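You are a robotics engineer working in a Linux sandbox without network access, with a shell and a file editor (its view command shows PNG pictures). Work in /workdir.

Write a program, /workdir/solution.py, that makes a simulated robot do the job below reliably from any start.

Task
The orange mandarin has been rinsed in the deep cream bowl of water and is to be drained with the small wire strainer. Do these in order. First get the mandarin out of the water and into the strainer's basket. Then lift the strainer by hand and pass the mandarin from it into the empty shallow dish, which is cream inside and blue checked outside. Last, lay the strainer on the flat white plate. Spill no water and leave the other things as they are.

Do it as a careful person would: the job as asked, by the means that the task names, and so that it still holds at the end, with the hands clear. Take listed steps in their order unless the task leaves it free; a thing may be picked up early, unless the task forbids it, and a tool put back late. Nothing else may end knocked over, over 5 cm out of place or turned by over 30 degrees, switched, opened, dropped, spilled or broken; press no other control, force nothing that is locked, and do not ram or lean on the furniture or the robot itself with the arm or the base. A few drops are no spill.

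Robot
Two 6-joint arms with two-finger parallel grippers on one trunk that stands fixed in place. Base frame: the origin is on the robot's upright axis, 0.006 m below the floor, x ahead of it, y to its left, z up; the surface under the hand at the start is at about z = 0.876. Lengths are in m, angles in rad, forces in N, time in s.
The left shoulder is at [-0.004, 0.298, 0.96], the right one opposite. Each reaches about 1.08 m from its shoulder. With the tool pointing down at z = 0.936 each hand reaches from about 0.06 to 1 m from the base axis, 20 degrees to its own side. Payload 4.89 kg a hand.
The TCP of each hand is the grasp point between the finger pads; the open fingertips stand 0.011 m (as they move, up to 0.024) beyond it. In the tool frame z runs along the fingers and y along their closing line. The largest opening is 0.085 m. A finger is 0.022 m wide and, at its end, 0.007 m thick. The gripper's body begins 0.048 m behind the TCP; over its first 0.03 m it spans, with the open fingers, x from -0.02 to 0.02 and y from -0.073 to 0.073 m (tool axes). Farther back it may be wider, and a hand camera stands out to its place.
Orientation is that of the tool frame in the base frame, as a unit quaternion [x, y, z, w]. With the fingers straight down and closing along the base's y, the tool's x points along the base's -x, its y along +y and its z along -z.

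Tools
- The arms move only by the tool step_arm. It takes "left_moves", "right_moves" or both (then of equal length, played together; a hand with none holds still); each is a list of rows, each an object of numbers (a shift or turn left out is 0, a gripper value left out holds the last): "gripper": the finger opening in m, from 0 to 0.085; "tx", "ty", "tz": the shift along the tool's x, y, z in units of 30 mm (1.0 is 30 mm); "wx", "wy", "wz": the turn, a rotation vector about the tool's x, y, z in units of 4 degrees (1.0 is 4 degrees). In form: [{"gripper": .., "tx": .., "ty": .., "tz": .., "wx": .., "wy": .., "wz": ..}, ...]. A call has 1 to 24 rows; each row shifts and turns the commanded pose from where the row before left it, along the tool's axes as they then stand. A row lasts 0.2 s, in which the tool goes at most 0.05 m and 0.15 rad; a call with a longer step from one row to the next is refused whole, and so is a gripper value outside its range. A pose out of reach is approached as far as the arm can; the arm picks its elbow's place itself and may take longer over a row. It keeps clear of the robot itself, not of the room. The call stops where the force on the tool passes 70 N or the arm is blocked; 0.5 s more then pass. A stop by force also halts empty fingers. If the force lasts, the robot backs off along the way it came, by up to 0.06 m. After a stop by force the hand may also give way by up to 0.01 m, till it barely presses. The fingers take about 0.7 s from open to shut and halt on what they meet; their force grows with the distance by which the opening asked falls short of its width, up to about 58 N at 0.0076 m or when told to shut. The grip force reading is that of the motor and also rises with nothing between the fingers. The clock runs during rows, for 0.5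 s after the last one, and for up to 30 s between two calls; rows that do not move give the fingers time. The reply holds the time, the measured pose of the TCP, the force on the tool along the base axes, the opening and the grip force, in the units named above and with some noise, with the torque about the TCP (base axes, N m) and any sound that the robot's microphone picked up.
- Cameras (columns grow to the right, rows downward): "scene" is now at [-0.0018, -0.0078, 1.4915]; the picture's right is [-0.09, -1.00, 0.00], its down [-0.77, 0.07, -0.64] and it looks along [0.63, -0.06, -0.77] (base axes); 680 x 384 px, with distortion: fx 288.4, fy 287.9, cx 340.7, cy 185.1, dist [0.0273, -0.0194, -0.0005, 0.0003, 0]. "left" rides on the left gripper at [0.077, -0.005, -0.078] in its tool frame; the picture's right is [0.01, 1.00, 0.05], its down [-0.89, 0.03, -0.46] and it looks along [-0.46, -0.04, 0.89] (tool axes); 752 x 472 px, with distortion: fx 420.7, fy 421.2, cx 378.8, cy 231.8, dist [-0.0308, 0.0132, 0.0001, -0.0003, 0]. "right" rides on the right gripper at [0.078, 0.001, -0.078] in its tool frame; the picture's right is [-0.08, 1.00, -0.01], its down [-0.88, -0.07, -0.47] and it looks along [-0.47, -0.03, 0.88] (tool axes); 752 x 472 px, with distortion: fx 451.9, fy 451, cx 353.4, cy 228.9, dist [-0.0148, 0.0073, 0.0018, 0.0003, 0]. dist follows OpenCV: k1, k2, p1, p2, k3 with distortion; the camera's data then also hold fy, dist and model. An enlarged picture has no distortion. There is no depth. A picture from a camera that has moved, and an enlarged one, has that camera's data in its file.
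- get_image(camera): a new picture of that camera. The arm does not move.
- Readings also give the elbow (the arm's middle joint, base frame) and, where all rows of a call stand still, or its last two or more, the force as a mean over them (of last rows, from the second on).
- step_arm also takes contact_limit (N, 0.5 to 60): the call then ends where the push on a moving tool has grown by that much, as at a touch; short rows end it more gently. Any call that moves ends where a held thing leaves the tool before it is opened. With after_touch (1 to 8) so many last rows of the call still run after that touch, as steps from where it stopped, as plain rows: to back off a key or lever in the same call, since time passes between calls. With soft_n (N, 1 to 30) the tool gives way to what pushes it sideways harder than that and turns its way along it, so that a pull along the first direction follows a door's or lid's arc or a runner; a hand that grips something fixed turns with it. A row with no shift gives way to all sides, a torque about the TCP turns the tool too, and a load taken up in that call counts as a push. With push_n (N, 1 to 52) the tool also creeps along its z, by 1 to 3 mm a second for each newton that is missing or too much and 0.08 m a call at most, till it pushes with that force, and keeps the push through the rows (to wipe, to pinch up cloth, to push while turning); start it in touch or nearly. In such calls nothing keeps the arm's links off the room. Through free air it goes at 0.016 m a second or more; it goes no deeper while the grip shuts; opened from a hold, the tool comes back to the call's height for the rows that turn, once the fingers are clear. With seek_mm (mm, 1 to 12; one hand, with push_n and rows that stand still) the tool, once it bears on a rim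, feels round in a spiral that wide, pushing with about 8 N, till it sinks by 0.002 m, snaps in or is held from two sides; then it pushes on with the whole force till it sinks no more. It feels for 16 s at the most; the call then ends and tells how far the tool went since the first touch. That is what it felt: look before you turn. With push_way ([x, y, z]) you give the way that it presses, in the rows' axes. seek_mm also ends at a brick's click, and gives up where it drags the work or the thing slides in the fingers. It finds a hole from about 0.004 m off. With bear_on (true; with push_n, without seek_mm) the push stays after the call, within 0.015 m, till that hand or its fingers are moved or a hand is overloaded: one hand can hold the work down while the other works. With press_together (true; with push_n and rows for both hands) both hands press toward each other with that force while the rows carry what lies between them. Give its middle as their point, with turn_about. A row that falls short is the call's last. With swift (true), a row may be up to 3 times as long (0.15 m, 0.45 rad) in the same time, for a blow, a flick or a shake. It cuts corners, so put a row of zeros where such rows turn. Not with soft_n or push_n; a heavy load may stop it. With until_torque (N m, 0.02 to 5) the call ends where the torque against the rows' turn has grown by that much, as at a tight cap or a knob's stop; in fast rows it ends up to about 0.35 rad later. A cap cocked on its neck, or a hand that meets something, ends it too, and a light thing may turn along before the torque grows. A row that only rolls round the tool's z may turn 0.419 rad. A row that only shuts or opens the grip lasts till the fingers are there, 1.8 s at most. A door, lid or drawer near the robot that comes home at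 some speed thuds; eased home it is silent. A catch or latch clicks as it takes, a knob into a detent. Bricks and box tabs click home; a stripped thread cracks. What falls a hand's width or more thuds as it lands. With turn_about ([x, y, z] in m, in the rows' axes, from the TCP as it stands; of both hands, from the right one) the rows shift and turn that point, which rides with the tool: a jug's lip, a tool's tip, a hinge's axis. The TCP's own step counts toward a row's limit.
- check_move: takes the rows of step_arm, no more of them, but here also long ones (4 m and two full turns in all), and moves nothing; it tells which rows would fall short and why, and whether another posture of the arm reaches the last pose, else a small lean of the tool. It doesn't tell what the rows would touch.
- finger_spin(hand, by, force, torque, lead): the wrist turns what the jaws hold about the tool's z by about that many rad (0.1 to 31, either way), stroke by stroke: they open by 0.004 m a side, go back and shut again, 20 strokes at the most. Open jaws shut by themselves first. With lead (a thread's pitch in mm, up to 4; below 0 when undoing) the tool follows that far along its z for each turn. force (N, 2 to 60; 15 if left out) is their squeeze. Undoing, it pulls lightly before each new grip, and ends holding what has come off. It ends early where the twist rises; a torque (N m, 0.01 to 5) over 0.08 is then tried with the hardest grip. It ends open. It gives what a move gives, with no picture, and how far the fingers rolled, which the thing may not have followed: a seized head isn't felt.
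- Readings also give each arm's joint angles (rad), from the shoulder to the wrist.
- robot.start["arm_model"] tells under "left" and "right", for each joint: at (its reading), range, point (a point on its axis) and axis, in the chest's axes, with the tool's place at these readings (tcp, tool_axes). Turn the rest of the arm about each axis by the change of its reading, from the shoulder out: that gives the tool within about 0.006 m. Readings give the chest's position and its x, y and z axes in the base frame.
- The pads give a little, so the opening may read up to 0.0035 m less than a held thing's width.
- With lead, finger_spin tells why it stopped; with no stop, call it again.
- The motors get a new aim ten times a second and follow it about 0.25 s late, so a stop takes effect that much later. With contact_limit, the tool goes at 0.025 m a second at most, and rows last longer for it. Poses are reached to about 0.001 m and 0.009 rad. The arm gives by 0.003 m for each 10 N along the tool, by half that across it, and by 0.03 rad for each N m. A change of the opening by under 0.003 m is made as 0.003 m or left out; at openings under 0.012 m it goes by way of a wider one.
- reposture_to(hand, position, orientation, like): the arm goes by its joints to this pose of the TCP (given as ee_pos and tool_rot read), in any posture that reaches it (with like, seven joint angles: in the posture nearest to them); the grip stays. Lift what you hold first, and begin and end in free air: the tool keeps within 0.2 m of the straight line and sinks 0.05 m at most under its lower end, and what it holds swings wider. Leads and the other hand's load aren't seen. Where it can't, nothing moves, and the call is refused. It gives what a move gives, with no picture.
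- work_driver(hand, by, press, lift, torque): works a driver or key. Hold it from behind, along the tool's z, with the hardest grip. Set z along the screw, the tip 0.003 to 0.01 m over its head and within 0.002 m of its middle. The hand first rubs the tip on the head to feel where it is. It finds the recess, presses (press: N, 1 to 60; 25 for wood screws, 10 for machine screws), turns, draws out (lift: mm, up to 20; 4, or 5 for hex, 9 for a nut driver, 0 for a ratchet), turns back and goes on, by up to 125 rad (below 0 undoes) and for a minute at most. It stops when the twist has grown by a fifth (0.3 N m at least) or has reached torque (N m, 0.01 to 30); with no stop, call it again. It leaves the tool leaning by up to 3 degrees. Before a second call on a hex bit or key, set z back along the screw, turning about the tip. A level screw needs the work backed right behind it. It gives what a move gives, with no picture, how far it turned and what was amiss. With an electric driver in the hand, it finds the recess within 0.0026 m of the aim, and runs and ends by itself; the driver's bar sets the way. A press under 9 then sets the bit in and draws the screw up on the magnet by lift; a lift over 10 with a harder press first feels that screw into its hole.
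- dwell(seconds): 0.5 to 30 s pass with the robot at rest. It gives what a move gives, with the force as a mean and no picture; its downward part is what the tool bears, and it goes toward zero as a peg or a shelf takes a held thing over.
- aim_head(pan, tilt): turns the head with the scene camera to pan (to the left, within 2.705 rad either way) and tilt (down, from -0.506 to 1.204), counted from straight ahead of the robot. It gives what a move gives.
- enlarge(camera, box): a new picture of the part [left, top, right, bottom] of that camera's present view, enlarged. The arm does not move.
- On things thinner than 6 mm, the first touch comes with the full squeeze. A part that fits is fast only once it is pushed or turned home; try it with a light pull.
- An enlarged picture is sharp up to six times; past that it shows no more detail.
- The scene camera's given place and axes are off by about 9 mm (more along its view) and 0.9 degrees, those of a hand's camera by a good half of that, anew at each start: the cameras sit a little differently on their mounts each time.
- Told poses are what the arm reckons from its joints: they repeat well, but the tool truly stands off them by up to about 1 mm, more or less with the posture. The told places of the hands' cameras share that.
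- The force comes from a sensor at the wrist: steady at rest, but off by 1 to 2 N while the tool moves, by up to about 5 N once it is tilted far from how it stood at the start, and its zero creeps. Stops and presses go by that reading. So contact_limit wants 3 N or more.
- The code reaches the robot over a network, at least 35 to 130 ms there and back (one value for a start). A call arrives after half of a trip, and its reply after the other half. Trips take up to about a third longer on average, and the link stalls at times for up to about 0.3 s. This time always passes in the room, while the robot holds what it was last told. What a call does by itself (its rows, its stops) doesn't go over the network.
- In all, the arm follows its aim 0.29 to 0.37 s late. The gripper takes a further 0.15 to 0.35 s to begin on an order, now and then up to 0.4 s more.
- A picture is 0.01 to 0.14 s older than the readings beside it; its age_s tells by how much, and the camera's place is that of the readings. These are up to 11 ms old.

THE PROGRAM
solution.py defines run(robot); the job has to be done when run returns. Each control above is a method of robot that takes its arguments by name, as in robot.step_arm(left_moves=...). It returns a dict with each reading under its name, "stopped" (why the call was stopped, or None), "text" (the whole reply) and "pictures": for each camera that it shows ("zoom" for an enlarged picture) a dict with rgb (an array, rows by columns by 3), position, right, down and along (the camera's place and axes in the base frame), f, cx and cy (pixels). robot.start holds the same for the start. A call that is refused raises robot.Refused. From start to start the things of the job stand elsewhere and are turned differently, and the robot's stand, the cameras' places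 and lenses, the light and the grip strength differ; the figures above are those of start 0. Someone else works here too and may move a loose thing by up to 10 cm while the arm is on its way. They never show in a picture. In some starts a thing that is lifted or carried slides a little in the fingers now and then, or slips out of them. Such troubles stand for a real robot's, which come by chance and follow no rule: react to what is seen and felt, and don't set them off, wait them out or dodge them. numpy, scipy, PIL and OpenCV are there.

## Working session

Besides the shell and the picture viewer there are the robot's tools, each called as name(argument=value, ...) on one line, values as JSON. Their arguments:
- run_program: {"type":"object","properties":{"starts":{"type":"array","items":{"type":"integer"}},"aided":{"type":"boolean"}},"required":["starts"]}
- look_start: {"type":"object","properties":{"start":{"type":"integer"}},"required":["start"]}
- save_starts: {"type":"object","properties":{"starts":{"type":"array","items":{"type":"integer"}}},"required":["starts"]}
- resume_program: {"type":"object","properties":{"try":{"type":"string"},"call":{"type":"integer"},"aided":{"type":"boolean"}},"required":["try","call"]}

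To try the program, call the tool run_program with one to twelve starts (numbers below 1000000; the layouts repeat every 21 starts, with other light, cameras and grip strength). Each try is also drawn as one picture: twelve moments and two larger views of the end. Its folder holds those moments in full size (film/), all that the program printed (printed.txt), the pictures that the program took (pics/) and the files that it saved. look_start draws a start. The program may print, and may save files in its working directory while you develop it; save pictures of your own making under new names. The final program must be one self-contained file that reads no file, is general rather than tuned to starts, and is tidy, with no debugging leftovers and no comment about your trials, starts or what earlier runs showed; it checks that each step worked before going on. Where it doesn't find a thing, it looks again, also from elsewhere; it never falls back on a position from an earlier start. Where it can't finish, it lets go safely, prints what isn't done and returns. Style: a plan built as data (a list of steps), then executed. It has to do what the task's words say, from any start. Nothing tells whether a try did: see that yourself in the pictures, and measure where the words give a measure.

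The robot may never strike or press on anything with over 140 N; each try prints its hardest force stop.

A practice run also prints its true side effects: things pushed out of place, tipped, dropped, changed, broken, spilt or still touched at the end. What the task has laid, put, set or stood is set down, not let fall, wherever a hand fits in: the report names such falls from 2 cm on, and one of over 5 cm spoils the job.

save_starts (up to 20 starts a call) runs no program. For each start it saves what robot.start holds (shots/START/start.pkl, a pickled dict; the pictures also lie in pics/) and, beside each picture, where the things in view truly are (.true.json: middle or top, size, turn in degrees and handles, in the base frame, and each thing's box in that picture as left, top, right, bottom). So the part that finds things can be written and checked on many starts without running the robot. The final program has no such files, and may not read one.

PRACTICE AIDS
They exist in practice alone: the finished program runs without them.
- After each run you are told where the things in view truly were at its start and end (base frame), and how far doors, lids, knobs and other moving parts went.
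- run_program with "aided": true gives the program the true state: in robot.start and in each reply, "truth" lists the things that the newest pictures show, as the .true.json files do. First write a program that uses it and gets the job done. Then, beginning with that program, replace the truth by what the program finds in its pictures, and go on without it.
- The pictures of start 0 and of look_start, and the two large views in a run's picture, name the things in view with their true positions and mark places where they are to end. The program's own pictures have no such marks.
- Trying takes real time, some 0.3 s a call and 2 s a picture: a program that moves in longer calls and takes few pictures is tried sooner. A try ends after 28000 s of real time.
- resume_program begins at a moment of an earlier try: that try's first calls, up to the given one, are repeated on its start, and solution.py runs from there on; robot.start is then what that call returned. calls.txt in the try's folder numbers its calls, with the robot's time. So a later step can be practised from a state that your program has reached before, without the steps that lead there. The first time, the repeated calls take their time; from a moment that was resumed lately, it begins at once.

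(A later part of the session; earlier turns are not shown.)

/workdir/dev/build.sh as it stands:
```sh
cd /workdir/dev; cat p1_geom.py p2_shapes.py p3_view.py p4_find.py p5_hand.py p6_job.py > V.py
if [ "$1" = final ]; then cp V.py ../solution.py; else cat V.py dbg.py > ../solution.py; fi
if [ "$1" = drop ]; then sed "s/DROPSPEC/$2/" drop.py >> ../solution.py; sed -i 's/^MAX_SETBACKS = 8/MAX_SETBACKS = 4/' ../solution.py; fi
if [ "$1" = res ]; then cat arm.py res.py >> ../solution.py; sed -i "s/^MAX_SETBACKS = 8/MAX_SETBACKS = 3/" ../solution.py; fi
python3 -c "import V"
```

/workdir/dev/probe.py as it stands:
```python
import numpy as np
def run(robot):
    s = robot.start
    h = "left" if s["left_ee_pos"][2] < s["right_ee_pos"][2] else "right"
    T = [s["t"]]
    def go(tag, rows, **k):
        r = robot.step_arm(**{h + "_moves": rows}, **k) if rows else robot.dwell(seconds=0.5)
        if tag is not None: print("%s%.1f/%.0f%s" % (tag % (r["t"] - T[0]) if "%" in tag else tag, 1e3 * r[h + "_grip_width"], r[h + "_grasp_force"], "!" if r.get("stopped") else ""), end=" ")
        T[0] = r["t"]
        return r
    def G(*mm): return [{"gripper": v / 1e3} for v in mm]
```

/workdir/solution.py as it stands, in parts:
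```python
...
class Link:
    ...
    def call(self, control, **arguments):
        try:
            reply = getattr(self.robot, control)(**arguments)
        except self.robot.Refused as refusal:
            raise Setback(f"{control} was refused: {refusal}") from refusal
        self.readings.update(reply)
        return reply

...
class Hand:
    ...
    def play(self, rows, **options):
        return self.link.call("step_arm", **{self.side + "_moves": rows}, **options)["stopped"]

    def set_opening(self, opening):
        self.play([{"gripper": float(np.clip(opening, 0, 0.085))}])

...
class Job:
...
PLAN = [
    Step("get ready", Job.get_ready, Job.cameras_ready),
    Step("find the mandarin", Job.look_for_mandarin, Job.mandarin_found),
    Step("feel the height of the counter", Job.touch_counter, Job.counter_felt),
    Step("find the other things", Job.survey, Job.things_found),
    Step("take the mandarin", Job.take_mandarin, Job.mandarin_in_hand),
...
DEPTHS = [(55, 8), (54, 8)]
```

resume_program(try="046_start1057", call=39)

```text
start 1057: the program ran to its end; ended at 72 s after 7 calls; force stops 0; side effects: mandarin broken; mandarin is still touched; picture: runs/085_start1057/film.png
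truly, at the start (base frame, m): mandarin middle [0.434, 0.284, 0.905], turned -96.0 degrees; tea strainer middle [0.547, -0.17, 0.898], turned 116.0 degrees; checked dish middle [0.386, 0.007, 0.89], turned -87.0 degrees; side plate middle [0.69, 0.476, 0.884], turned 162.0 degrees; cereal bowl middle [0.434, 0.284, 0.908], turned -96.0 degrees; enamel mug middle [0.61, 0.164, 0.914], turned 155.0 degrees; sponge middle [0.67, -0.387, 0.892]; tea bag middle [0.62, 0.254, 0.878]; milk pan middle [0.736, -0.287, 0.923], turned 116.0 degrees; tea bag middle [0.619, 0.319, 0.878]; enamel mug middle [0.729, 0.018, 0.914], turned -178.0 degrees; linen drawer middle [0.509, -0.191, 0.745], slid to 0.0 (shut 0.0, open 0.36)
truly, at the end (base frame, m): mandarin middle [0.434, 0.285, 0.905], turned -96.0 degrees; tea strainer middle [0.547, -0.17, 0.898], turned 116.0 degrees; checked dish middle [0.386, 0.007, 0.89], turned -87.0 degrees; side plate middle [0.69, 0.476, 0.884], turned 162.0 degrees; cereal bowl middle [0.434, 0.284, 0.908], turned -96.0 degrees; tea bag middle [0.619, 0.319, 0.878]; tea bag middle [0.62, 0.254, 0.878]; enamel mug middle [0.61, 0.164, 0.914], turned 155.0 degrees; utensil drawer middle [0.47, 0.483, 0.745], slid to 0.0 (shut 0.0, open 0.36); draining board middle [0.611, -0.623, 0.88], turned -86.0 degrees; enamel mug middle [0.729, 0.018, 0.914], turned -178.0 degrees; sugar bowl middle [0.858, 0.175, 0.907], turned -83.0 degrees; sugar bowl lid middle [0.858, 0.175, 0.95], turned -83.0 degrees; left igniter button middle [0.501, -0.886, 0.871], slid to -0.0 (shut 0.0, open 0.003)
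truly, parts that move: linen drawer slides from 0 (shut) to 360 (open) mm: 0 at the start, 0 to 0 on the way, 0 at the end; utensil drawer slides from 0 (shut) to 360 (open) mm: 0 at the start, 0 to 0 on the way, 0 at the end; left igniter button slides from 0 (shut) to 3 (open) mm: -0 at the start, -0 to -0 on the way, -0 at the end
|45: 2.3s:55.9/20 |45: 2.8s:55.9/11 |40: 2.1s:54.0/0!
```

```bash
cd /workdir; cat > dev/exp.py <<'E'


# ======== experiment: repeated closes on the mandarin
import builtins as _b
def print(*a): pass
class _End(Exception): pass
_F = {}
_ready = Job.get_ready
def _r(self):
    for hand in self.hands:
        hand.set_opening(0); self.link.call("dwell", seconds=0.5); _F[hand.side] = hand.squeeze
    _ready(self)
PLAN[0] = PLAN[0]._replace(act=_r)
def _pinch(self, *a):
    out = ["shut %.0f" % _F[self.side]]
    for depth, n in DEPTHS:
        out.append("| %g:" % depth)
        for i in range(n):
            t = self.link.readings["t"]
            stop = self.play([{"gripper": depth / 1e3}])
            slow = self.link.readings["t"] - t > 1.85
            w, f = 1e3 * self.opening, self.squeeze
            self.link.call("dwell", seconds=0.5)
            odd = abs(1e3 * self.opening - w) > 0.6 or stop
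            out.append(("%.1f/" % w if odd or i in (0, n - 1) else "") + "%.0f%s" % (f, "s" * slow) + (">%.1f/%.0f!" % (1e3 * self.opening, self.squeeze) if odd else ""))
            if self.squeeze < 2:
                _b.print(*out); raise _End
            self.set_opening(0.077)
    _b.print(*out); raise _End
Hand.pinch = _pinch
_run = run
def run(robot):
    try: _run(robot)
    except _End: pass
E
bash dev/build.sh final; cat dev/exp.py >> solution.py; echo 'DEPTHS = [(55, 8), (54, 8)]' >> solution.py; python3 -c "import solution"
```

```text
(no output)
```

run_program(starts=[3000,3001,3002,3003,3004,3005,3006,3007,3008,3009,3010,3011], aided=true)

```text
start 3000: the program ran to its end; ended at 138 s after 91 calls; force stops 0; side effects: the hand isn't clear of mandarin; picture: runs/086_start3000/film.png
truly, at the start (base frame, m): mandarin middle [0.466, 0.254, 0.903], turned -93.0 degrees; tea strainer middle [0.501, -0.156, 0.895], turned 96.0 degrees; checked dish middle [0.521, 0.063, 0.887], turned -77.0 degrees; side plate middle [0.784, 0.353, 0.882], turned -100.0 degrees; cereal bowl middle [0.466, 0.254, 0.906], turned -93.0 degrees; tea bag middle [0.647, 0.3, 0.875]; tea bag middle [0.651, 0.235, 0.875]; enamel mug middle [0.665, 0.125, 0.912], turned -166.0 degrees; enamel mug middle [0.72, -0.024, 0.912], turned -124.0 degrees; sugar bowl lid middle [0.886, 0.181, 0.952], turned -100.0 degrees; linen drawer middle [0.56, -0.214, 0.742], slid to 0.0 (shut 0.0, open 0.36); sugar bowl middle [0.886, 0.181, 0.906], turned -100.0 degrees; sponge middle [0.73, -0.426, 0.888]; lid middle [0.972, 0.34, 1.082], turned -58.0 degrees; utensil drawer middle [0.491, 0.458, 0.742], slid to 0.0 (shut 0.0, open 0.36)
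truly, at the end (base frame, m): mandarin middle [0.466, 0.253, 0.903], turned -94.0 degrees; tea strainer middle [0.501, -0.156, 0.895], turned 96.0 degrees; checked dish middle [0.521, 0.063, 0.887], turned -77.0 degrees; side plate middle [0.784, 0.353, 0.882], turned -100.0 degrees; cereal bowl middle [0.466, 0.254, 0.906], turned -93.0 degrees; tea bag middle [0.651, 0.235, 0.875]; tea bag middle [0.647, 0.3, 0.875]; enamel mug middle [0.665, 0.125, 0.912], turned -166.0 degrees; utensil drawer middle [0.491, 0.458, 0.742], slid to 0.0 (shut 0.0, open 0.36); enamel mug middle [0.72, -0.024, 0.912], turned -124.0 degrees; sugar bowl middle [0.886, 0.181, 0.906], turned -100.0 degrees; sugar bowl lid middle [0.886, 0.181, 0.952], turned -100.0 degrees
truly, parts that move: linen drawer slides from 0 (shut) to 360 (open) mm: 0 at the start, 0 to 0 on the way, 0 at the end; utensil drawer slides from 0 (shut) to 360 (open) mm: 0 at the start, 0 to 0 on the way, 0 at the end; dial turns from 0 (shut) to 355 (open) degrees: 0 at the start, 0 to 0 on the way, 0 at the end
shut 34 | 55: 58.3/14s 14s 14s 15s 13s 15s 16s 58.3/14s | 54: 58.1/18s 18s 18s 18s 19s 18s 18s 58.1/19s

start 3001: the program ran to its end; ended at 134 s after 91 calls; force stops 0; side effects: the hand isn't clear of mandarin; picture: runs/086_start3001/film.png
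truly, at the start (base frame, m): mandarin middle [0.449, 0.269, 0.903], turned -102.0 degrees; tea strainer middle [0.381, -0.136, 0.896], turned 74.0 degrees; checked dish middle [0.454, 0.067, 0.887], turned 17.0 degrees; side plate middle [0.726, 0.503, 0.882], turned -174.0 degrees; cereal bowl middle [0.449, 0.269, 0.906], turned -102.0 degrees; enamel mug middle [0.723, -0.014, 0.912], turned -81.0 degrees; kettle lid middle [0.863, -0.087, 0.985], turned 131.0 degrees; tea bag middle [0.613, 0.302, 0.875]; tea bag middle [0.613, 0.237, 0.875]; milk pan middle [0.727, -0.289, 0.921], turned 122.0 degrees; enamel mug middle [0.662, 0.157, 0.912], turned 180.0 degrees; stove kettle middle [0.872, -0.098, 0.964], turned 131.0 degrees; sugar bowl lid middle [0.788, 0.126, 0.944], turned -45.0 degrees; linen drawer middle [0.5, -0.208, 0.743], slid to 0.0 (shut 0.0, open 0.36); sugar bowl middle [0.788, 0.126, 0.903], turned -45.0 degrees; sponge middle [0.66, -0.428, 0.888]
truly, at the end (base frame, m): mandarin middle [0.449, 0.268, 0.903], turned -103.0 degrees; tea strainer middle [0.381, -0.136, 0.896], turned 74.0 degrees; checked dish middle [0.454, 0.067, 0.887], turned 17.0 degrees; side plate middle [0.726, 0.503, 0.882], turned -174.0 degrees; cereal bowl middle [0.449, 0.269, 0.906], turned -102.0 degrees; tea bag middle [0.613, 0.302, 0.875]; tea bag middle [0.613, 0.237, 0.875]; enamel mug middle [0.662, 0.157, 0.912], turned 180.0 degrees; utensil drawer middle [0.464, 0.466, 0.743], slid to 0.0 (shut 0.0, open 0.36); sugar bowl middle [0.788, 0.126, 0.903], turned -45.0 degrees; sugar bowl lid middle [0.788, 0.126, 0.944], turned -45.0 degrees; enamel mug middle [0.723, -0.014, 0.912], turned -81.0 degrees; draining board middle [0.6, -0.64, 0.877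], turned -87.0 degrees
truly, parts that move: linen drawer slides from 0 (shut) to 360 (open) mm: 0 at the start, 0 to 0 on the way, 0 at the end; dial turns from 0 (shut) to 355 (open) degrees: 0 at the start, 0 to 0 on the way, 0 at the end; utensil drawer slides from 0 (shut) to 360 (open) mm: 0 at the start, 0 to 0 on the way, 0 at the end
shut 30 | 55: 58.4/9s 11 10s 10 10s 10 10s 58.4/11 | 54: 58.1/13s 14s 14s 14s 14s 13s 14s 58.1/14s

start 3002: the program ran to its end; ended at 134 s after 90 calls; force stops 0; side effects: the hand isn't clear of mandarin; picture: runs/086_start3002/film.png
truly, at the start (base frame, m): mandarin middle [0.492, 0.193, 0.9], turned -107.0 degrees; tea strainer middle [0.431, -0.297, 0.892], turned 45.0 degrees; checked dish middle [0.526, -0.021, 0.884], turned -153.0 degrees; side plate middle [0.824, 0.281, 0.879], turned 50.0 degrees; cereal bowl middle [0.492, 0.193, 0.903], turned -107.0 degrees; milk pan middle [0.68, -0.4, 0.917], turned 42.0 degrees; sponge middle [0.652, -0.453, 0.885]; tea bag middle [0.668, 0.168, 0.872]; tea bag middle [0.674, 0.233, 0.872]; enamel mug middle [0.654, -0.076, 0.909], turned -144.0 degrees; enamel mug middle [0.753, 0.071, 0.909], turned 134.0 degrees; kettle lid middle [0.883, -0.194, 0.982], turned 135.0 degrees; main switch middle [0.915, -0.355, 0.938], turned to 48.0 degrees (shut 0.0, open 48.0); stove kettle middle [0.892, -0.204, 0.961], turned 135.0 degrees; water pump switch middle [0.912, -0.401, 0.938], turned to 48.0 degrees (shut 0.0, open 48.0); linen drawer middle [0.511, -0.263, 0.739], slid to 0.0 (shut 0.0, open 0.36)
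truly, at the end (base frame, m): mandarin middle [0.491, 0.193, 0.9], turned -105.0 degrees; tea strainer middle [0.431, -0.297, 0.892], turned 45.0 degrees; checked dish middle [0.526, -0.021, 0.884], turned -153.0 degrees; side plate middle [0.824, 0.281, 0.879], turned 50.0 degrees; cereal bowl middle [0.492, 0.193, 0.903], turned -107.0 degrees; tea bag middle [0.668, 0.168, 0.872]; tea bag middle [0.674, 0.233, 0.872]; utensil drawer middle [0.543, 0.412, 0.739], slid to 0.0 (shut 0.0, open 0.36); enamel mug middle [0.753, 0.071, 0.909], turned 134.0 degrees; enamel mug middle [0.654, -0.076, 0.909], turned -144.0 degrees
truly, parts that move: main switch turns from 0 (shut) to 48 (open) degrees: 48 at the start, 48 to 48 on the way, 48 at the end; water pump switch turns from 0 (shut) to 48 (open) degrees: 48 at the start, 48 to 48 on the way, 48 at the end; linen drawer slides from 0 (shut) to 360 (open) mm: 0 at the start, 0 to 0 on the way, 0 at the end; fridge switch turns from 0 (shut) to 48 (open) degrees: 48 at the start, 48 to 48 on the way, 48 at the end; bench light switch turns from 0 (shut) to 48 (open) degrees: 48 at the start, 48 to 48 on the way, 48 at the end; utensil drawer slides from 0 (shut) to 360 (open) mm: 0 at the start, 0 to 0 on the way, 0 at the end; dial turns from 0 (shut) to 355 (open) degrees: 0 at the start, 0 to 0 on the way, 0 at the end
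shut 35 | 55: 58.5/13s 14s 12s 14s 12s 12s 14s 58.5/12s | 54: 58.0/16s 16s 16s 17s 16s 16s 16s 57.6/16s

start 3003: the program ran to its end; ended at 145 s after 90 calls; force stops 0; side effects: the hand isn't clear of mandarin; picture: runs/086_start3003/film.png
truly, at the start (base frame, m): mandarin middle [0.522, 0.158, 0.907], turned -112.0 degrees; tea strainer middle [0.492, -0.244, 0.9], turned 100.0 degrees; checked dish middle [0.45, 0.006, 0.891], turned 119.0 degrees; side plate middle [0.886, 0.233, 0.886], turned -120.0 degrees; cereal bowl middle [0.522, 0.158, 0.91], turned -112.0 degrees; tea bag middle [0.703, 0.132, 0.879]; enamel mug middle [0.669, 0.006, 0.916], turned 168.0 degrees; tea bag middle [0.713, 0.196, 0.879]; enamel mug middle [0.68, -0.112, 0.916], turned -172.0 degrees; sponge middle [0.639, -0.531, 0.892]; linen drawer middle [0.518, -0.287, 0.746], slid to 0.0 (shut 0.0, open 0.36)
truly, at the end (base frame, m): mandarin middle [0.523, 0.159, 0.907], turned -111.0 degrees; tea strainer middle [0.492, -0.244, 0.9], turned 100.0 degrees; checked dish middle [0.45, 0.006, 0.891], turned 119.0 degrees; side plate middle [0.886, 0.233, 0.886], turned -120.0 degrees; cereal bowl middle [0.522, 0.158, 0.91], turned -112.0 degrees; tea bag middle [0.703, 0.132, 0.879]; tea bag middle [0.713, 0.196, 0.879]; enamel mug middle [0.669, 0.006, 0.916], turned 168.0 degrees; utensil drawer middle [0.594, 0.384, 0.746], slid to 0.0 (shut 0.0, open 0.36); enamel mug middle [0.68, -0.112, 0.916], turned -172.0 degrees
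truly, parts that move: linen drawer slides from 0 (shut) to 360 (open) mm: 0 at the start, 0 to 0 on the way, 0 at the end; utensil drawer slides from 0 (shut) to 360 (open) mm: 0 at the start, 0 to 0 on the way, 0 at the end; dial turns from 0 (shut) to 355 (open) degrees: 0 at the start, 0 to 0 on the way, 0 at the end
shut 47 | 55: 58.3/24s 21s 24s 26 20s 25s 22s 58.3/23s | 54: 58.1/30s 29s 30s 30s 30s 32 32s 58.1/30s

start 3004: the program ran to its end; ended at 134 s after 92 calls; force stops 0; side effects: the hand isn't clear of mandarin; picture: runs/086_start3004/film.png
truly, at the start (base frame, m): mandarin middle [0.454, 0.226, 0.897], turned -73.0 degrees; tea strainer middle [0.408, -0.219, 0.889], turned 106.0 degrees; checked dish middle [0.405, 0.035, 0.881], turned 99.0 degrees; side plate middle [0.791, 0.32, 0.876], turned 114.0 degrees; cereal bowl middle [0.453, 0.226, 0.9], turned -73.0 degrees; milk pan middle [0.69, -0.419, 0.911], turned 31.0 degrees; enamel mug middle [0.672, 0.115, 0.906], turned 134.0 degrees; sponge middle [0.646, -0.488, 0.883]; enamel mug middle [0.705, -0.099, 0.906], turned -125.0 degrees; tea bag middle [0.636, 0.201, 0.869]; tea bag middle [0.641, 0.266, 0.869]
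truly, at the end (base frame, m): mandarin middle [0.453, 0.226, 0.897], turned -73.0 degrees; tea strainer middle [0.408, -0.219, 0.889], turned 106.0 degrees; checked dish middle [0.405, 0.035, 0.881], turned 99.0 degrees; side plate middle [0.791, 0.32, 0.876], turned 114.0 degrees; cereal bowl middle [0.454, 0.226, 0.9], turned -73.0 degrees; tea bag middle [0.636, 0.201, 0.869]; tea bag middle [0.641, 0.266, 0.869]; enamel mug middle [0.672, 0.115, 0.906], turned 134.0 degrees; utensil drawer middle [0.505, 0.441, 0.736], slid to 0.0 (shut 0.0, open 0.36); sugar bowl middle [0.796, 0.106, 0.897], turned -133.0 degrees; sugar bowl lid middle [0.796, 0.106, 0.94], turned -133.0 degrees; draining board middle [0.559, -0.672, 0.871], turned -91.0 degrees; enamel mug middle [0.705, -0.099, 0.906], turned -125.0 degrees; sponge middle [0.646, -0.488, 0.883]
truly, parts that move: utensil drawer slides from 0 (shut) to 360 (open) mm: 0 at the start, 0 to 0 on the way, 0 at the end; dial turns from 0 (shut) to 355 (open) degrees: 0 at the start, 0 to 0 on the way, 0 at the end; linen drawer slides from 0 (shut) to 360 (open) mm: 0 at the start, 0 to 0 on the way, 0 at the end
shut 68 | 55: 58.7/26 23s 24 25 23s 25 25 58.7/25 | 54: 58.5/30 27 31s 27 31s 28 31s 58.5/27

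start 3005: the program ran to its end; ended at 134 s after 91 calls; force stops 0; side effects: the hand isn't clear of mandarin; picture: runs/086_start3005/film.png
truly, at the start (base frame, m): mandarin middle [0.533, 0.228, 0.9], turned -91.0 degrees; tea strainer middle [0.57, -0.173, 0.892], turned 39.0 degrees; checked dish middle [0.442, 0.05, 0.884], turned 17.0 degrees; side plate middle [0.793, 0.434, 0.879], turned -40.0 degrees; cereal bowl middle [0.533, 0.228, 0.903], turned -91.0 degrees; enamel mug middle [0.671, 0.124, 0.909], turned 163.0 degrees; milk pan middle [0.799, -0.315, 0.916], turned 39.0 degrees; tea bag middle [0.697, 0.218, 0.872]; tea bag middle [0.699, 0.283, 0.872]; sponge middle [0.713, -0.446, 0.906]; linen drawer middle [0.568, -0.222, 0.739], slid to 0.0 (shut 0.0, open 0.36); enamel mug middle [0.788, -0.002, 0.909], turned -148.0 degrees
truly, at the end (base frame, m): mandarin middle [0.533, 0.227, 0.9], turned -91.0 degrees; tea strainer middle [0.57, -0.173, 0.892], turned 39.0 degrees; checked dish middle [0.442, 0.05, 0.884], turned 17.0 degrees; cereal bowl middle [0.533, 0.228, 0.903], turned -91.0 degrees; tea bag middle [0.697, 0.218, 0.872]; tea bag middle [0.699, 0.283, 0.872]; enamel mug middle [0.671, 0.124, 0.909], turned 163.0 degrees; utensil drawer middle [0.556, 0.453, 0.739], slid to 0.0 (shut 0.0, open 0.36); enamel mug middle [0.788, -0.002, 0.909], turned -148.0 degrees; sugar bowl middle [0.879, 0.15, 0.903], turned -93.0 degrees; sugar bowl lid middle [0.879, 0.15, 0.95], turned -93.0 degrees; draining board middle [0.654, -0.657, 0.874], turned -89.0 degrees
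truly, parts that move: linen drawer slides from 0 (shut) to 360 (open) mm: 0 at the start, 0 to 0 on the way, 0 at the end; utensil drawer slides from 0 (shut) to 360 (open) mm: 0 at the start, 0 to 0 on the way, 0 at the end; dial turns from 0 (shut) to 355 (open) degrees: 0 at the start, 0 to 0 on the way, 0 at the end
shut 55 | 55: 58.8/20s 20 18s 19 19s 20 20s 58.8/20 | 54: 58.4/24 26s 26s 26s 25s 25s 22 58.4/26s

start 3006: the program ran to its end; ended at 128 s after 90 calls; force stops 0; side effects: the hand isn't clear of mandarin; picture: runs/086_start3006/film.png
truly, at the start (base frame, m): mandarin middle [0.457, 0.22, 0.906], turned -83.0 degrees; tea strainer middle [0.532, -0.269, 0.899], turned -171.0 degrees; checked dish middle [0.5, -0.066, 0.89], turned 22.0 degrees; side plate middle [0.676, 0.406, 0.885], turned 159.0 degrees; cereal bowl middle [0.457, 0.22, 0.909], turned -83.0 degrees; enamel mug middle [0.664, 0.078, 0.915], turned 143.0 degrees; tea bag middle [0.642, 0.181, 0.878]; tea bag middle [0.646, 0.246, 0.878]; enamel mug middle [0.71, -0.06, 0.915], turned -169.0 degrees; sugar bowl lid middle [0.867, 0.045, 0.95], turned -104.0 degrees; sponge middle [0.61, -0.455, 0.891]; sugar bowl middle [0.867, 0.045, 0.907], turned -104.0 degrees; milk pan middle [0.796, -0.359, 0.924], turned 46.0 degrees
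truly, at the end (base frame, m): mandarin middle [0.458, 0.221, 0.906], turned -83.0 degrees; tea strainer middle [0.532, -0.269, 0.899], turned -171.0 degrees; checked dish middle [0.5, -0.066, 0.89], turned 22.0 degrees; side plate middle [0.676, 0.406, 0.885], turned 159.0 degrees; cereal bowl middle [0.457, 0.22, 0.909], turned -83.0 degrees; tea bag middle [0.642, 0.181, 0.878]; tea bag middle [0.646, 0.246, 0.878]; enamel mug middle [0.664, 0.078, 0.915], turned 143.0 degrees; utensil drawer middle [0.509, 0.421, 0.746], slid to 0.0 (shut 0.0, open 0.36); enamel mug middle [0.71, -0.06, 0.915], turned -169.0 degrees
truly, parts that move: dial turns from 0 (shut) to 355 (open) degrees: 0 at the start, 0 to 0 on the way, 0 at the end; utensil drawer slides from 0 (shut) to 360 (open) mm: 0 at the start, 0 to 0 on the way, 0 at the end; linen drawer slides from 0 (shut) to 360 (open) mm: 0 at the start, 0 to 0 on the way, 0 at the end
shut 40 | 55: 58.0/12 11 11 12 11 11 11 58.0/11 | 54: 57.6/16s 16 17 17 17 15s 16 57.6/17

start 3007: the program ran to its end; ended at 142 s after 91 calls; force stops 0; side effects: the hand isn't clear of mandarin; picture: runs/086_start3007/film.png
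truly, at the start (base frame, m): mandarin middle [0.493, 0.228, 0.9], turned -97.0 degrees; tea strainer middle [0.455, -0.2, 0.893], turned 156.0 degrees; checked dish middle [0.415, 0.047, 0.885], turned 176.0 degrees; side plate middle [0.781, 0.356, 0.879], turned 150.0 degrees; cereal bowl middle [0.493, 0.228, 0.903], turned -97.0 degrees; enamel mug middle [0.679, 0.134, 0.909], turned -174.0 degrees; tea bag middle [0.644, 0.226, 0.872]; tea bag middle [0.645, 0.291, 0.872]; enamel mug middle [0.671, -0.027, 0.909], turned -131.0 degrees; milk pan middle [0.735, -0.305, 0.916], turned 133.0 degrees; sponge middle [0.647, -0.431, 0.886]; sugar bowl lid middle [0.875, 0.132, 0.941], turned -68.0 degrees; linen drawer middle [0.526, -0.217, 0.74], slid to 0.0 (shut 0.0, open 0.36); kettle lid middle [0.905, -0.097, 0.982], turned 63.0 degrees; sugar bowl middle [0.875, 0.132, 0.9], turned -68.0 degrees
truly, at the end (base frame, m): mandarin middle [0.493, 0.227, 0.9], turned -99.0 degrees; tea strainer middle [0.455, -0.2, 0.893], turned 156.0 degrees; checked dish middle [0.415, 0.047, 0.885], turned 176.0 degrees; side plate middle [0.781, 0.356, 0.879], turned 150.0 degrees; cereal bowl middle [0.493, 0.228, 0.903], turned -97.0 degrees; tea bag middle [0.644, 0.226, 0.872]; tea bag middle [0.645, 0.291, 0.872]; enamel mug middle [0.679, 0.134, 0.909], turned -174.0 degrees; utensil drawer middle [0.498, 0.458, 0.74], slid to 0.0 (shut 0.0, open 0.36); enamel mug middle [0.671, -0.027, 0.909], turned -131.0 degrees; sugar bowl middle [0.875, 0.132, 0.9], turned -68.0 degrees; sugar bowl lid middle [0.875, 0.132, 0.941], turned -68.0 degrees; draining board middle [0.621, -0.65, 0.874], turned -87.0 degrees
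truly, parts that move: linen drawer slides from 0 (shut) to 360 (open) mm: 0 at the start, 0 to 0 on the way, 0 at the end; dial turns from 0 (shut) to 355 (open) degrees: 0 at the start, 0 to 0 on the way, 0 at the end; utensil drawer slides from 0 (shut) to 360 (open) mm: 0 at the start, 0 to 0 on the way, 0 at the end
shut 38 | 55: 58.0/27 25s 25s 25s 26s 24s 25s 58.5/25s | 54: 58.0/31s 27s 27s 32s 28s 27s 27s 58.0/27s

start 3008: the program ran to its end; ended at 135 s after 90 calls; force stops 0; side effects: the hand isn't clear of mandarin; picture: runs/086_start3008/film.png
truly, at the start (base frame, m): mandarin middle [0.457, 0.228, 0.906], turned -90.0 degrees; tea strainer middle [0.455, -0.231, 0.898], turned 153.0 degrees; checked dish middle [0.43, 0.038, 0.89], turned -72.0 degrees; side plate middle [0.786, 0.272, 0.885], turned -80.0 degrees; cereal bowl middle [0.457, 0.229, 0.909], turned -90.0 degrees; enamel mug middle [0.668, 0.147, 0.915], turned 153.0 degrees; tea bag middle [0.647, 0.22, 0.878]; tea bag middle [0.644, 0.285, 0.878]; sponge middle [0.72, -0.442, 0.891]; enamel mug middle [0.651, -0.013, 0.915], turned -170.0 degrees
truly, at the end (base frame, m): mandarin middle [0.46, 0.23, 0.906], turned -88.0 degrees; tea strainer middle [0.455, -0.231, 0.898], turned 153.0 degrees; checked dish middle [0.43, 0.038, 0.89], turned -72.0 degrees; side plate middle [0.786, 0.272, 0.885], turned -80.0 degrees; cereal bowl middle [0.458, 0.229, 0.909], turned -90.0 degrees; tea bag middle [0.647, 0.22, 0.878]; tea bag middle [0.644, 0.285, 0.878]; enamel mug middle [0.668, 0.147, 0.915], turned 153.0 degrees; utensil drawer middle [0.489, 0.443, 0.745], slid to 0.0 (shut 0.0, open 0.36); enamel mug middle [0.651, -0.013, 0.915],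 turned -170.0 degrees; dial middle [0.618, 0.664, 0.923], turned to 0.0 degrees (shut 0.0, open 355.0); kitchen timer middle [0.618, 0.664, 0.892], turned -102.0 degrees
truly, parts that move: dial turns from 0 (shut) to 355 (open) degrees: 0 at the start, 0 to 0 on the way, 0 at the end; utensil drawer slides from 0 (shut) to 360 (open) mm: 0 at the start, 0 to 0 on the way, 0 at the end; linen drawer slides from 0 (shut) to 360 (open) mm: 0 at the start, 0 to 0 on the way, 0 at the end
shut 36 | 55: 57.6/11s 12s 12s 12s 12s 12s 12s 57.3/12s | 54: 57.3/15s 15s 12s 12s 12s 12s 12s 56.8/12s

start 3009: the program ran to its end; ended at 146 s after 91 calls; force stops 0; side effects: the hand isn't clear of mandarin; picture: runs/086_start3009/film.png
truly, at the start (base frame, m): mandarin middle [0.489, 0.149, 0.892], turned -94.0 degrees; tea strainer middle [0.431, -0.289, 0.885], turned 174.0 degrees; checked dish middle [0.396, -0.112, 0.877], turned -91.0 degrees; side plate middle [0.818, 0.19, 0.871], turned -69.0 degrees; cereal bowl middle [0.489, 0.149, 0.895], turned -94.0 degrees; enamel mug middle [0.637, -0.017, 0.901], turned 172.0 degrees; tea bag middle [0.641, 0.122, 0.864]; tea bag middle [0.651, 0.186, 0.864]; sponge middle [0.597, -0.511, 0.88]; milk pan middle [0.691, -0.408, 0.91], turned 90.0 degrees; enamel mug middle [0.681, -0.127, 0.901], turned -172.0 degrees; kettle lid middle [0.825, -0.268, 0.974], turned 131.0 degrees
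truly, at the end (base frame, m): mandarin middle [0.491, 0.15, 0.892], turned -92.0 degrees; tea strainer middle [0.431, -0.289, 0.885], turned 174.0 degrees; checked dish middle [0.396, -0.112, 0.877], turned -91.0 degrees; side plate middle [0.818, 0.19, 0.871], turned -69.0 degrees; cereal bowl middle [0.49, 0.149, 0.895], turned -94.0 degrees; tea bag middle [0.641, 0.122, 0.864]; tea bag middle [0.651, 0.186, 0.864]; enamel mug middle [0.637, -0.017, 0.901], turned 172.0 degrees; utensil drawer middle [0.531, 0.373, 0.732], slid to 0.0 (shut 0.0, open 0.36); enamel mug middle [0.681, -0.127, 0.901], turned -172.0 degrees
truly, parts that move: utensil drawer slides from 0 (shut) to 360 (open) mm: 0 at the start, 0 to 0 on the way, 0 at the end; dial turns from 0 (shut) to 355 (open) degrees: 0 at the start, 0 to 0 on the way, 0 at the end; linen drawer slides from 0 (shut) to 360 (open) mm: 0 at the start, 0 to 0 on the way, 0 at the end
shut 44 | 55: 57.5/18s 16s 18s 15s 18s 15s 15s 57.5/18s | 54: 57.5/20s 21s 20s 21s 20s 20s 20s 57.5/21s

start 3010: the program ran to its end; ended at 140 s after 91 calls; force stops 0; side effects: the hand isn't clear of mandarin; picture: runs/086_start3010/film.png
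truly, at the start (base frame, m): mandarin middle [0.434, 0.284, 0.905], turned -96.0 degrees; tea strainer middle [0.547, -0.17, 0.898], turned 116.0 degrees; checked dish middle [0.386, 0.007, 0.89], turned -87.0 degrees; side plate middle [0.69, 0.476, 0.884], turned 162.0 degrees; cereal bowl middle [0.434, 0.284, 0.908], turned -96.0 degrees; tea bag middle [0.619, 0.319, 0.878]; tea bag middle [0.62, 0.254, 0.878]; enamel mug middle [0.61, 0.164, 0.914], turned 155.0 degrees; enamel mug middle [0.729, 0.018, 0.914], turned -178.0 degrees; sugar bowl lid middle [0.858, 0.175, 0.95], turned -83.0 degrees
truly, at the end (base frame, m): mandarin middle [0.435, 0.283, 0.905], turned -95.0 degrees; tea strainer middle [0.547, -0.17, 0.898], turned 116.0 degrees; checked dish middle [0.386, 0.007, 0.89], turned -87.0 degrees; side plate middle [0.69, 0.476, 0.884], turned 162.0 degrees; cereal bowl middle [0.434, 0.284, 0.908], turned -96.0 degrees; tea bag middle [0.62, 0.254, 0.878]; tea bag middle [0.619, 0.319, 0.878]; enamel mug middle [0.61, 0.164, 0.914], turned 155.0 degrees; utensil drawer middle [0.47, 0.483, 0.745], slid to 0.0 (shut 0.0, open 0.36); enamel mug middle [0.729, 0.018, 0.914], turned -178.0 degrees; draining board middle [0.611, -0.623, 0.88], turned -86.0 degrees; sugar bowl middle [0.858, 0.175, 0.907], turned -83.0 degrees; sugar bowl lid middle [0.858, 0.175, 0.95], turned -83.0 degrees; left igniter button middle [0.501, -0.886, 0.871], slid to -0.0 (shut 0.0, open 0.003)
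truly, parts that move: left igniter button slides from 0 (shut) to 3 (open) mm: -0 at the start, -0 to -0 on the way, -0 at the end; utensil drawer slides from 0 (shut) to 360 (open) mm: 0 at the start, 0 to 0 on the way, 0 at the end; dial turns from 0 (shut) to 355 (open) degrees: 0 at the start, 0 to 0 on the way, 0 at the end; linen drawer slides from 0 (shut) to 360 (open) mm: 0 at the start, 0 to 0 on the way, 0 at the end
shut 45 | 55: 58.1/16s 15s 15s 16s 16s 16s 15s 57.8/16s | 54: 56.8/16s 16s 15s 15s 15s 15s 15s 56.8/16s

start 3011: the program ran to its end; ended at 137 s after 91 calls; force stops 0; side effects: the hand isn't clear of mandarin; picture: runs/086_start3011/film.png
truly, at the start (base frame, m): mandarin middle [0.472, 0.24, 0.904], turned -95.0 degrees; tea strainer middle [0.546, -0.201, 0.897], turned 76.0 degrees; checked dish middle [0.462, 0.035, 0.888], turned 101.0 degrees; side plate middle [0.762, 0.51, 0.883], turned 62.0 degrees; cereal bowl middle [0.472, 0.24, 0.907], turned -95.0 degrees; tea bag middle [0.629, 0.234, 0.876]; enamel mug middle [0.681, -0.038, 0.913], turned -145.0 degrees; tea bag middle [0.627, 0.299, 0.876]; enamel mug middle [0.667, 0.073, 0.913], turned -145.0 degrees; sugar bowl lid middle [0.806, 0.145, 0.944], turned -98.0 degrees
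truly, at the end (base frame, m): mandarin middle [0.473, 0.24, 0.904], turned -96.0 degrees; tea strainer middle [0.546, -0.201, 0.897], turned 76.0 degrees; checked dish middle [0.462, 0.035, 0.888], turned 101.0 degrees; side plate middle [0.762, 0.51, 0.883], turned 62.0 degrees; cereal bowl middle [0.472, 0.24, 0.907], turned -95.0 degrees; tea bag middle [0.629, 0.234, 0.876]; tea bag middle [0.627, 0.299, 0.876]; enamel mug middle [0.667, 0.073, 0.913], turned -145.0 degrees; utensil drawer middle [0.475, 0.46, 0.744], slid to 0.0 (shut 0.0, open 0.36); sugar bowl middle [0.806, 0.145, 0.903], turned -98.0 degrees; sugar bowl lid middle [0.806, 0.145, 0.944], turned -98.0 degrees; enamel mug middle [0.681, -0.038, 0.913], turned -145.0 degrees; draining board middle [0.637, -0.642, 0.878], turned -85.0 degrees
truly, parts that move: dial turns from 0 (shut) to 355 (open) degrees: 0 at the start, 0 to 0 on the way, 0 at the end; utensil drawer slides from 0 (shut) to 360 (open) mm: 0 at the start, 0 to 0 on the way, 0 at the end; linen drawer slides from 0 (shut) to 360 (open) mm: 0 at the start, 0 to 0 on the way, 0 at the end
shut 21 | 55: 58.0/12 11s 12 11s 11s 12 11s 58.0/12 | 54: 57.5/14s 14s 15s 15s 15s 15s 16s 57.5/15s
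```

```bash
cd /workdir; cat dev/probe.py - > solution.py <<'E'
    for i in range(16):
        r = go("%.1fs:", G(55))
        r = go(None, None)
        if r[h + "_grasp_force"] < 2: break
        go(None, G(77))
E
```

```text
(no output)
```

resume_program(try="046_start1057", call=39)

```text
start 1057: the program ran to its end; ended at 62 s after 2 calls; force stops 0; side effects: mandarin broken; the hand isn't clear of mandarin; picture: runs/087_start1057/film.png
truly, at the start (base frame, m): mandarin middle [0.434, 0.284, 0.905], turned -96.0 degrees; tea strainer middle [0.547, -0.17, 0.898], turned 116.0 degrees; checked dish middle [0.386, 0.007, 0.89], turned -87.0 degrees; side plate middle [0.69, 0.476, 0.884], turned 162.0 degrees; cereal bowl middle [0.434, 0.284, 0.908], turned -96.0 degrees; enamel mug middle [0.61, 0.164, 0.914], turned 155.0 degrees; sponge middle [0.67, -0.387, 0.892]; tea bag middle [0.62, 0.254, 0.878]; milk pan middle [0.736, -0.287, 0.923], turned 116.0 degrees; tea bag middle [0.619, 0.319, 0.878]; enamel mug middle [0.729, 0.018, 0.914], turned -178.0 degrees; linen drawer middle [0.509, -0.191, 0.745], slid to 0.0 (shut 0.0, open 0.36)
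truly, at the end (base frame, m): mandarin middle [0.434, 0.284, 0.905], turned -95.0 degrees; tea strainer middle [0.547, -0.17, 0.898], turned 116.0 degrees; checked dish middle [0.386, 0.007, 0.89], turned -87.0 degrees; side plate middle [0.69, 0.476, 0.884], turned 162.0 degrees; cereal bowl middle [0.434, 0.284, 0.908], turned -96.0 degrees; tea bag middle [0.619, 0.319, 0.878]; tea bag middle [0.62, 0.254, 0.878]; enamel mug middle [0.61, 0.164, 0.914], turned 155.0 degrees; utensil drawer middle [0.47, 0.483, 0.745], slid to 0.0 (shut 0.0, open 0.36); draining board middle [0.611, -0.623, 0.88], turned -86.0 degrees; enamel mug middle [0.729, 0.018, 0.914], turned -178.0 degrees; sugar bowl middle [0.858, 0.175, 0.907], turned -83.0 degrees; sugar bowl lid middle [0.858, 0.175, 0.95], turned -83.0 degrees; left igniter button middle [0.501, -0.886, 0.871], slid to -0.0 (shut 0.0, open 0.003)
truly, parts that move: linen drawer slides from 0 (shut) to 360 (open) mm: 0 at the start, 0 to 0 on the way, 0 at the end; utensil drawer slides from 0 (shut) to 360 (open) mm: 0 at the start, 0 to 0 on the way, 0 at the end; left igniter button slides from 0 (shut) to 3 (open) mm: -0 at the start, -0 to -0 on the way, -0 at the end
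2.5s:54.3/30!
```

resume_program(try="067_start2027", call=40)

```text
start 2027: the program ran to its end; ended at 122 s after 48 calls; force stops 0; side effects: the hand isn't clear of mandarin; picture: runs/088_start2027/film.png
truly, at the start (base frame, m): mandarin middle [0.583, 0.182, 0.894], turned -77.0 degrees; tea strainer middle [0.512, -0.178, 0.887], turned -77.0 degrees; checked dish middle [0.506, 0.024, 0.878], turned 87.0 degrees; side plate middle [0.892, 0.24, 0.873], turned -37.0 degrees; cereal bowl middle [0.583, 0.182, 0.897], turned -77.0 degrees; tea bag middle [0.728, 0.157, 0.866]; enamel mug middle [0.708, 0.047, 0.903], turned 141.0 degrees; tea bag middle [0.735, 0.221, 0.866]; enamel mug middle [0.723, -0.128, 0.903], turned -140.0 degrees; sugar bowl lid middle [0.886, 0.016, 0.937], turned -108.0 degrees; linen drawer middle [0.559, -0.27, 0.734], slid to 0.0 (shut 0.0, open 0.36)
truly, at the end (base frame, m): mandarin middle [0.585, 0.185, 0.894], turned -77.0 degrees; tea strainer middle [0.512, -0.178, 0.887], turned -77.0 degrees; checked dish middle [0.506, 0.024, 0.878], turned 87.0 degrees; side plate middle [0.892, 0.24, 0.873], turned -37.0 degrees; cereal bowl middle [0.583, 0.182, 0.897], turned -77.0 degrees; tea bag middle [0.728, 0.157, 0.866]; tea bag middle [0.735, 0.221, 0.866]; enamel mug middle [0.708, 0.047, 0.903], turned 141.0 degrees; utensil drawer middle [0.609, 0.404, 0.734], slid to 0.0 (shut 0.0, open 0.36); enamel mug middle [0.723, -0.128, 0.903], turned -140.0 degrees; sugar bowl middle [0.886, 0.016, 0.895], turned -108.0 degrees; sugar bowl lid middle [0.886, 0.016, 0.937], turned -108.0 degrees; draining board middle [0.605, -0.711, 0.868], turned -94.0 degrees; tea tin middle [1.023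, 0.091, 0.917], turned -86.0 degrees
truly, parts that move: linen drawer slides from 0 (shut) to 360 (open) mm: 0 at the start, 0 to 0 on the way, 0 at the end; utensil drawer slides from 0 (shut) to 360 (open) mm: 0 at the start, 0 to 0 on the way, 0 at the end
1.5s:57.6/11 1.3s:57.6/11 1.5s:57.6/12 1.3s:57.6/12 1.5s:57.6/12 1.4s:57.6/12 1.2s:57.6/12 1.5s:57.2/12 1.5s:57.2/12 1.5s:57.2/12 1.5s:57.6/12 1.5s:57.6/12 1.5s:57.6/12 1.3s:57.6/11 1.4s:57.6/12 1.2s:57.2/11
```

resume_program(try="067_start2022", call=39)

```text
start 2022: the program ran to its end; ended at 116 s after 48 calls; force stops 0; side effects: the hand isn't clear of mandarin; picture: runs/089_start2022/film.png
truly, at the start (base frame, m): mandarin middle [0.489, 0.149, 0.892], turned -94.0 degrees; tea strainer middle [0.431, -0.289, 0.885], turned 174.0 degrees; checked dish middle [0.396, -0.112, 0.877], turned -91.0 degrees; side plate middle [0.818, 0.19, 0.871], turned -69.0 degrees; cereal bowl middle [0.489, 0.149, 0.895], turned -94.0 degrees; enamel mug middle [0.637, -0.017, 0.901], turned 172.0 degrees; tea bag middle [0.641, 0.122, 0.864]; tea bag middle [0.651, 0.186, 0.864]; sponge middle [0.597, -0.511, 0.88]; milk pan middle [0.691, -0.408, 0.91], turned 90.0 degrees; enamel mug middle [0.681, -0.127, 0.901], turned -172.0 degrees; kettle lid middle [0.825, -0.268, 0.974], turned 131.0 degrees
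truly, at the end (base frame, m): mandarin middle [0.492, 0.15, 0.892], turned -91.0 degrees; checked dish middle [0.396, -0.112, 0.877], turned -91.0 degrees; side plate middle [0.818, 0.19, 0.871], turned -69.0 degrees; cereal bowl middle [0.489, 0.149, 0.895], turned -94.0 degrees; tea bag middle [0.641, 0.122, 0.864]; tea bag middle [0.651, 0.186, 0.864]; enamel mug middle [0.637, -0.017, 0.901], turned 172.0 degrees; utensil drawer middle [0.531, 0.373, 0.732], slid to 0.0 (shut 0.0, open 0.36); enamel mug middle [0.681, -0.127, 0.901], turned -172.0 degrees; sugar bowl middle [0.862, -0.072, 0.892], turned -101.0 degrees
truly, parts that move: utensil drawer slides from 0 (shut) to 360 (open) mm: 0 at the start, 0 to 0 on the way, 0 at the end
1.2s:57.7/10 1.3s:57.7/10 1.2s:57.7/11 1.3s:57.7/11 1.4s:57.7/10 1.2s:57.7/10 1.3s:57.7/11 1.4s:57.7/11 1.6s:57.7/10 1.5s:57.7/11 1.4s:57.7/11 1.5s:57.7/11 1.4s:57.7/11 1.3s:57.7/11 1.4s:57.7/10 1.5s:57.7/11
```

resume_program(try="067_start2031", call=39)

```text
start 2031: the program ran to its end; ended at 106 s after 32 calls; force stops 0; side effects: mandarin broken; the hand isn't clear of mandarin; picture: runs/090_start2031/film.png
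truly, at the start (base frame, m): mandarin middle [0.423, 0.235, 0.906], turned -96.0 degrees; tea strainer middle [0.448, -0.123, 0.899], turned -93.0 degrees; checked dish middle [0.406, 0.08, 0.89], turned 94.0 degrees; side plate middle [0.669, 0.467, 0.885], turned 7.0 degrees; cereal bowl middle [0.423, 0.235, 0.909], turned -96.0 degrees; tea bag middle [0.604, 0.246, 0.878]; tea bag middle [0.601, 0.311, 0.878]; enamel mug middle [0.669, 0.166, 0.915], turned 113.0 degrees; sponge middle [0.677, -0.415, 0.891]; sugar bowl lid middle [0.807, 0.122, 0.957], turned -56.0 degrees; enamel mug middle [0.612, -0.023, 0.915], turned -112.0 degrees; sugar bowl middle [0.807, 0.122, 0.91], turned -56.0 degrees; milk pan middle [0.824, -0.3, 0.924], turned 105.0 degrees; linen drawer middle [0.509, -0.202, 0.745], slid to 0.0 (shut 0.0, open 0.36); lid middle [0.937, 0.364, 1.085], turned -54.0 degrees
truly, at the end (base frame, m): mandarin middle [0.423, 0.235, 0.906], turned -97.0 degrees; tea strainer middle [0.448, -0.123, 0.899], turned -93.0 degrees; checked dish middle [0.406, 0.08, 0.89], turned 94.0 degrees; side plate middle [0.669, 0.467, 0.885], turned 7.0 degrees; cereal bowl middle [0.423, 0.235, 0.909], turned -96.0 degrees; tea bag middle [0.604, 0.246, 0.878]; tea bag middle [0.601, 0.311, 0.878]; enamel mug middle [0.669, 0.166, 0.915], turned 113.0 degrees; utensil drawer middle [0.446, 0.47, 0.745], slid to 0.0 (shut 0.0, open 0.36); enamel mug middle [0.612, -0.023, 0.915], turned -112.0 degrees; sugar bowl middle [0.807, 0.122, 0.91], turned -56.0 degrees; sugar bowl lid middle [0.807, 0.122, 0.957], turned -56.0 degrees; draining board middle [0.626, -0.63, 0.88], turned -84.0 degrees
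truly, parts that move: linen drawer slides from 0 (shut) to 360 (open) mm: 0 at the start, 0 to 0 on the way, 0 at the end; dial turns from 0 (shut) to 355 (open) degrees: 0 at the start, 0 to 0 on the way, 0 at the end; utensil drawer slides from 0 (shut) to 360 (open) mm: 0 at the start, 0 to 0 on the way, 0 at the end
1.6s:57.6/13 1.7s:57.6/14 1.4s:57.2/16 1.6s:57.6/12 1.6s:57.2/14 1.6s:57.6/12 1.4s:57.2/14 1.6s:57.2/16 1.6s:57.6/13 1.6s:57.2/14 3.2s:57.6/0!
```

```bash
cd /workdir; cat dev/probe.py - > solution.py <<'E'
    for i in range(30):
        r = go("%.1fs:", G(54))
        r = go(None, None)
        if r[h + "_grasp_force"] < 2: break
        go(None, G(77))
E
```

```text
(no output)
```

resume_program(try="067_start2031", call=39)

```text
start 2031: the program ran to its end; ended at 187 s after 90 calls; force stops 0; side effects: the hand isn't clear of mandarin; picture: runs/091_start2031/film.png
truly, at the start (base frame, m): mandarin middle [0.423, 0.235, 0.906], turned -96.0 degrees; tea strainer middle [0.448, -0.123, 0.899], turned -93.0 degrees; checked dish middle [0.406, 0.08, 0.89], turned 94.0 degrees; side plate middle [0.669, 0.467, 0.885], turned 7.0 degrees; cereal bowl middle [0.423, 0.235, 0.909], turned -96.0 degrees; tea bag middle [0.604, 0.246, 0.878]; tea bag middle [0.601, 0.311, 0.878]; enamel mug middle [0.669, 0.166, 0.915], turned 113.0 degrees; sponge middle [0.677, -0.415, 0.891]; sugar bowl lid middle [0.807, 0.122, 0.957], turned -56.0 degrees; enamel mug middle [0.612, -0.023, 0.915], turned -112.0 degrees; sugar bowl middle [0.807, 0.122, 0.91], turned -56.0 degrees; milk pan middle [0.824, -0.3, 0.924], turned 105.0 degrees; linen drawer middle [0.509, -0.202, 0.745], slid to 0.0 (shut 0.0, open 0.36);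 lid middle [0.937, 0.364, 1.085], turned -54.0 degrees
truly, at the end (base frame, m): mandarin middle [0.424, 0.236, 0.906], turned -97.0 degrees; tea strainer middle [0.448, -0.123, 0.899], turned -93.0 degrees; checked dish middle [0.406, 0.08, 0.89], turned 94.0 degrees; side plate middle [0.669, 0.467, 0.885], turned 7.0 degrees; cereal bowl middle [0.424, 0.235, 0.909], turned -96.0 degrees; tea bag middle [0.604, 0.246, 0.878]; tea bag middle [0.601, 0.311, 0.878]; enamel mug middle [0.669, 0.166, 0.915], turned 113.0 degrees; utensil drawer middle [0.446, 0.47, 0.745], slid to 0.0 (shut 0.0, open 0.36); enamel mug middle [0.612, -0.023, 0.915], turned -112.0 degrees; sugar bowl middle [0.807, 0.122, 0.91], turned -56.0 degrees; sugar bowl lid middle [0.807, 0.122, 0.957], turned -56.0 degrees; draining board middle [0.626, -0.63, 0.88], turned -84.0 degrees
truly, parts that move: linen drawer slides from 0 (shut) to 360 (open) mm: 0 at the start, 0 to 0 on the way, 0 at the end; utensil drawer slides from 0 (shut) to 360 (open) mm: 0 at the start, 0 to 0 on the way, 0 at the end
1.6s:57.2/17 1.7s:57.2/17 1.4s:57.2/17 1.6s:57.2/16 1.6s:57.2/17 1.6s:57.2/17 1.6s:57.2/17 1.6s:57.2/17 1.6s:57.2/18 1.6s:56.8/17 1.9s:56.8/18 1.6s:56.8/17 1.6s:56.8/17 1.6s:56.8/16 1.7s:56.8/18 1.7s:56.8/18 1.4s:56.8/17 1.6s:56.8/17 1.8s:56.8/18 1.4s:56.8/17 1.5s:56.8/17 1.6s:56.8/17 1.6s:56.8/17 1.6s:56.8/17 1.5s:56.8/16 1.6s:56.8/18 1.6s:56.8/17 1.6s:56.8/17 1.6s:56.8/17 1.7s:56.8/17
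```

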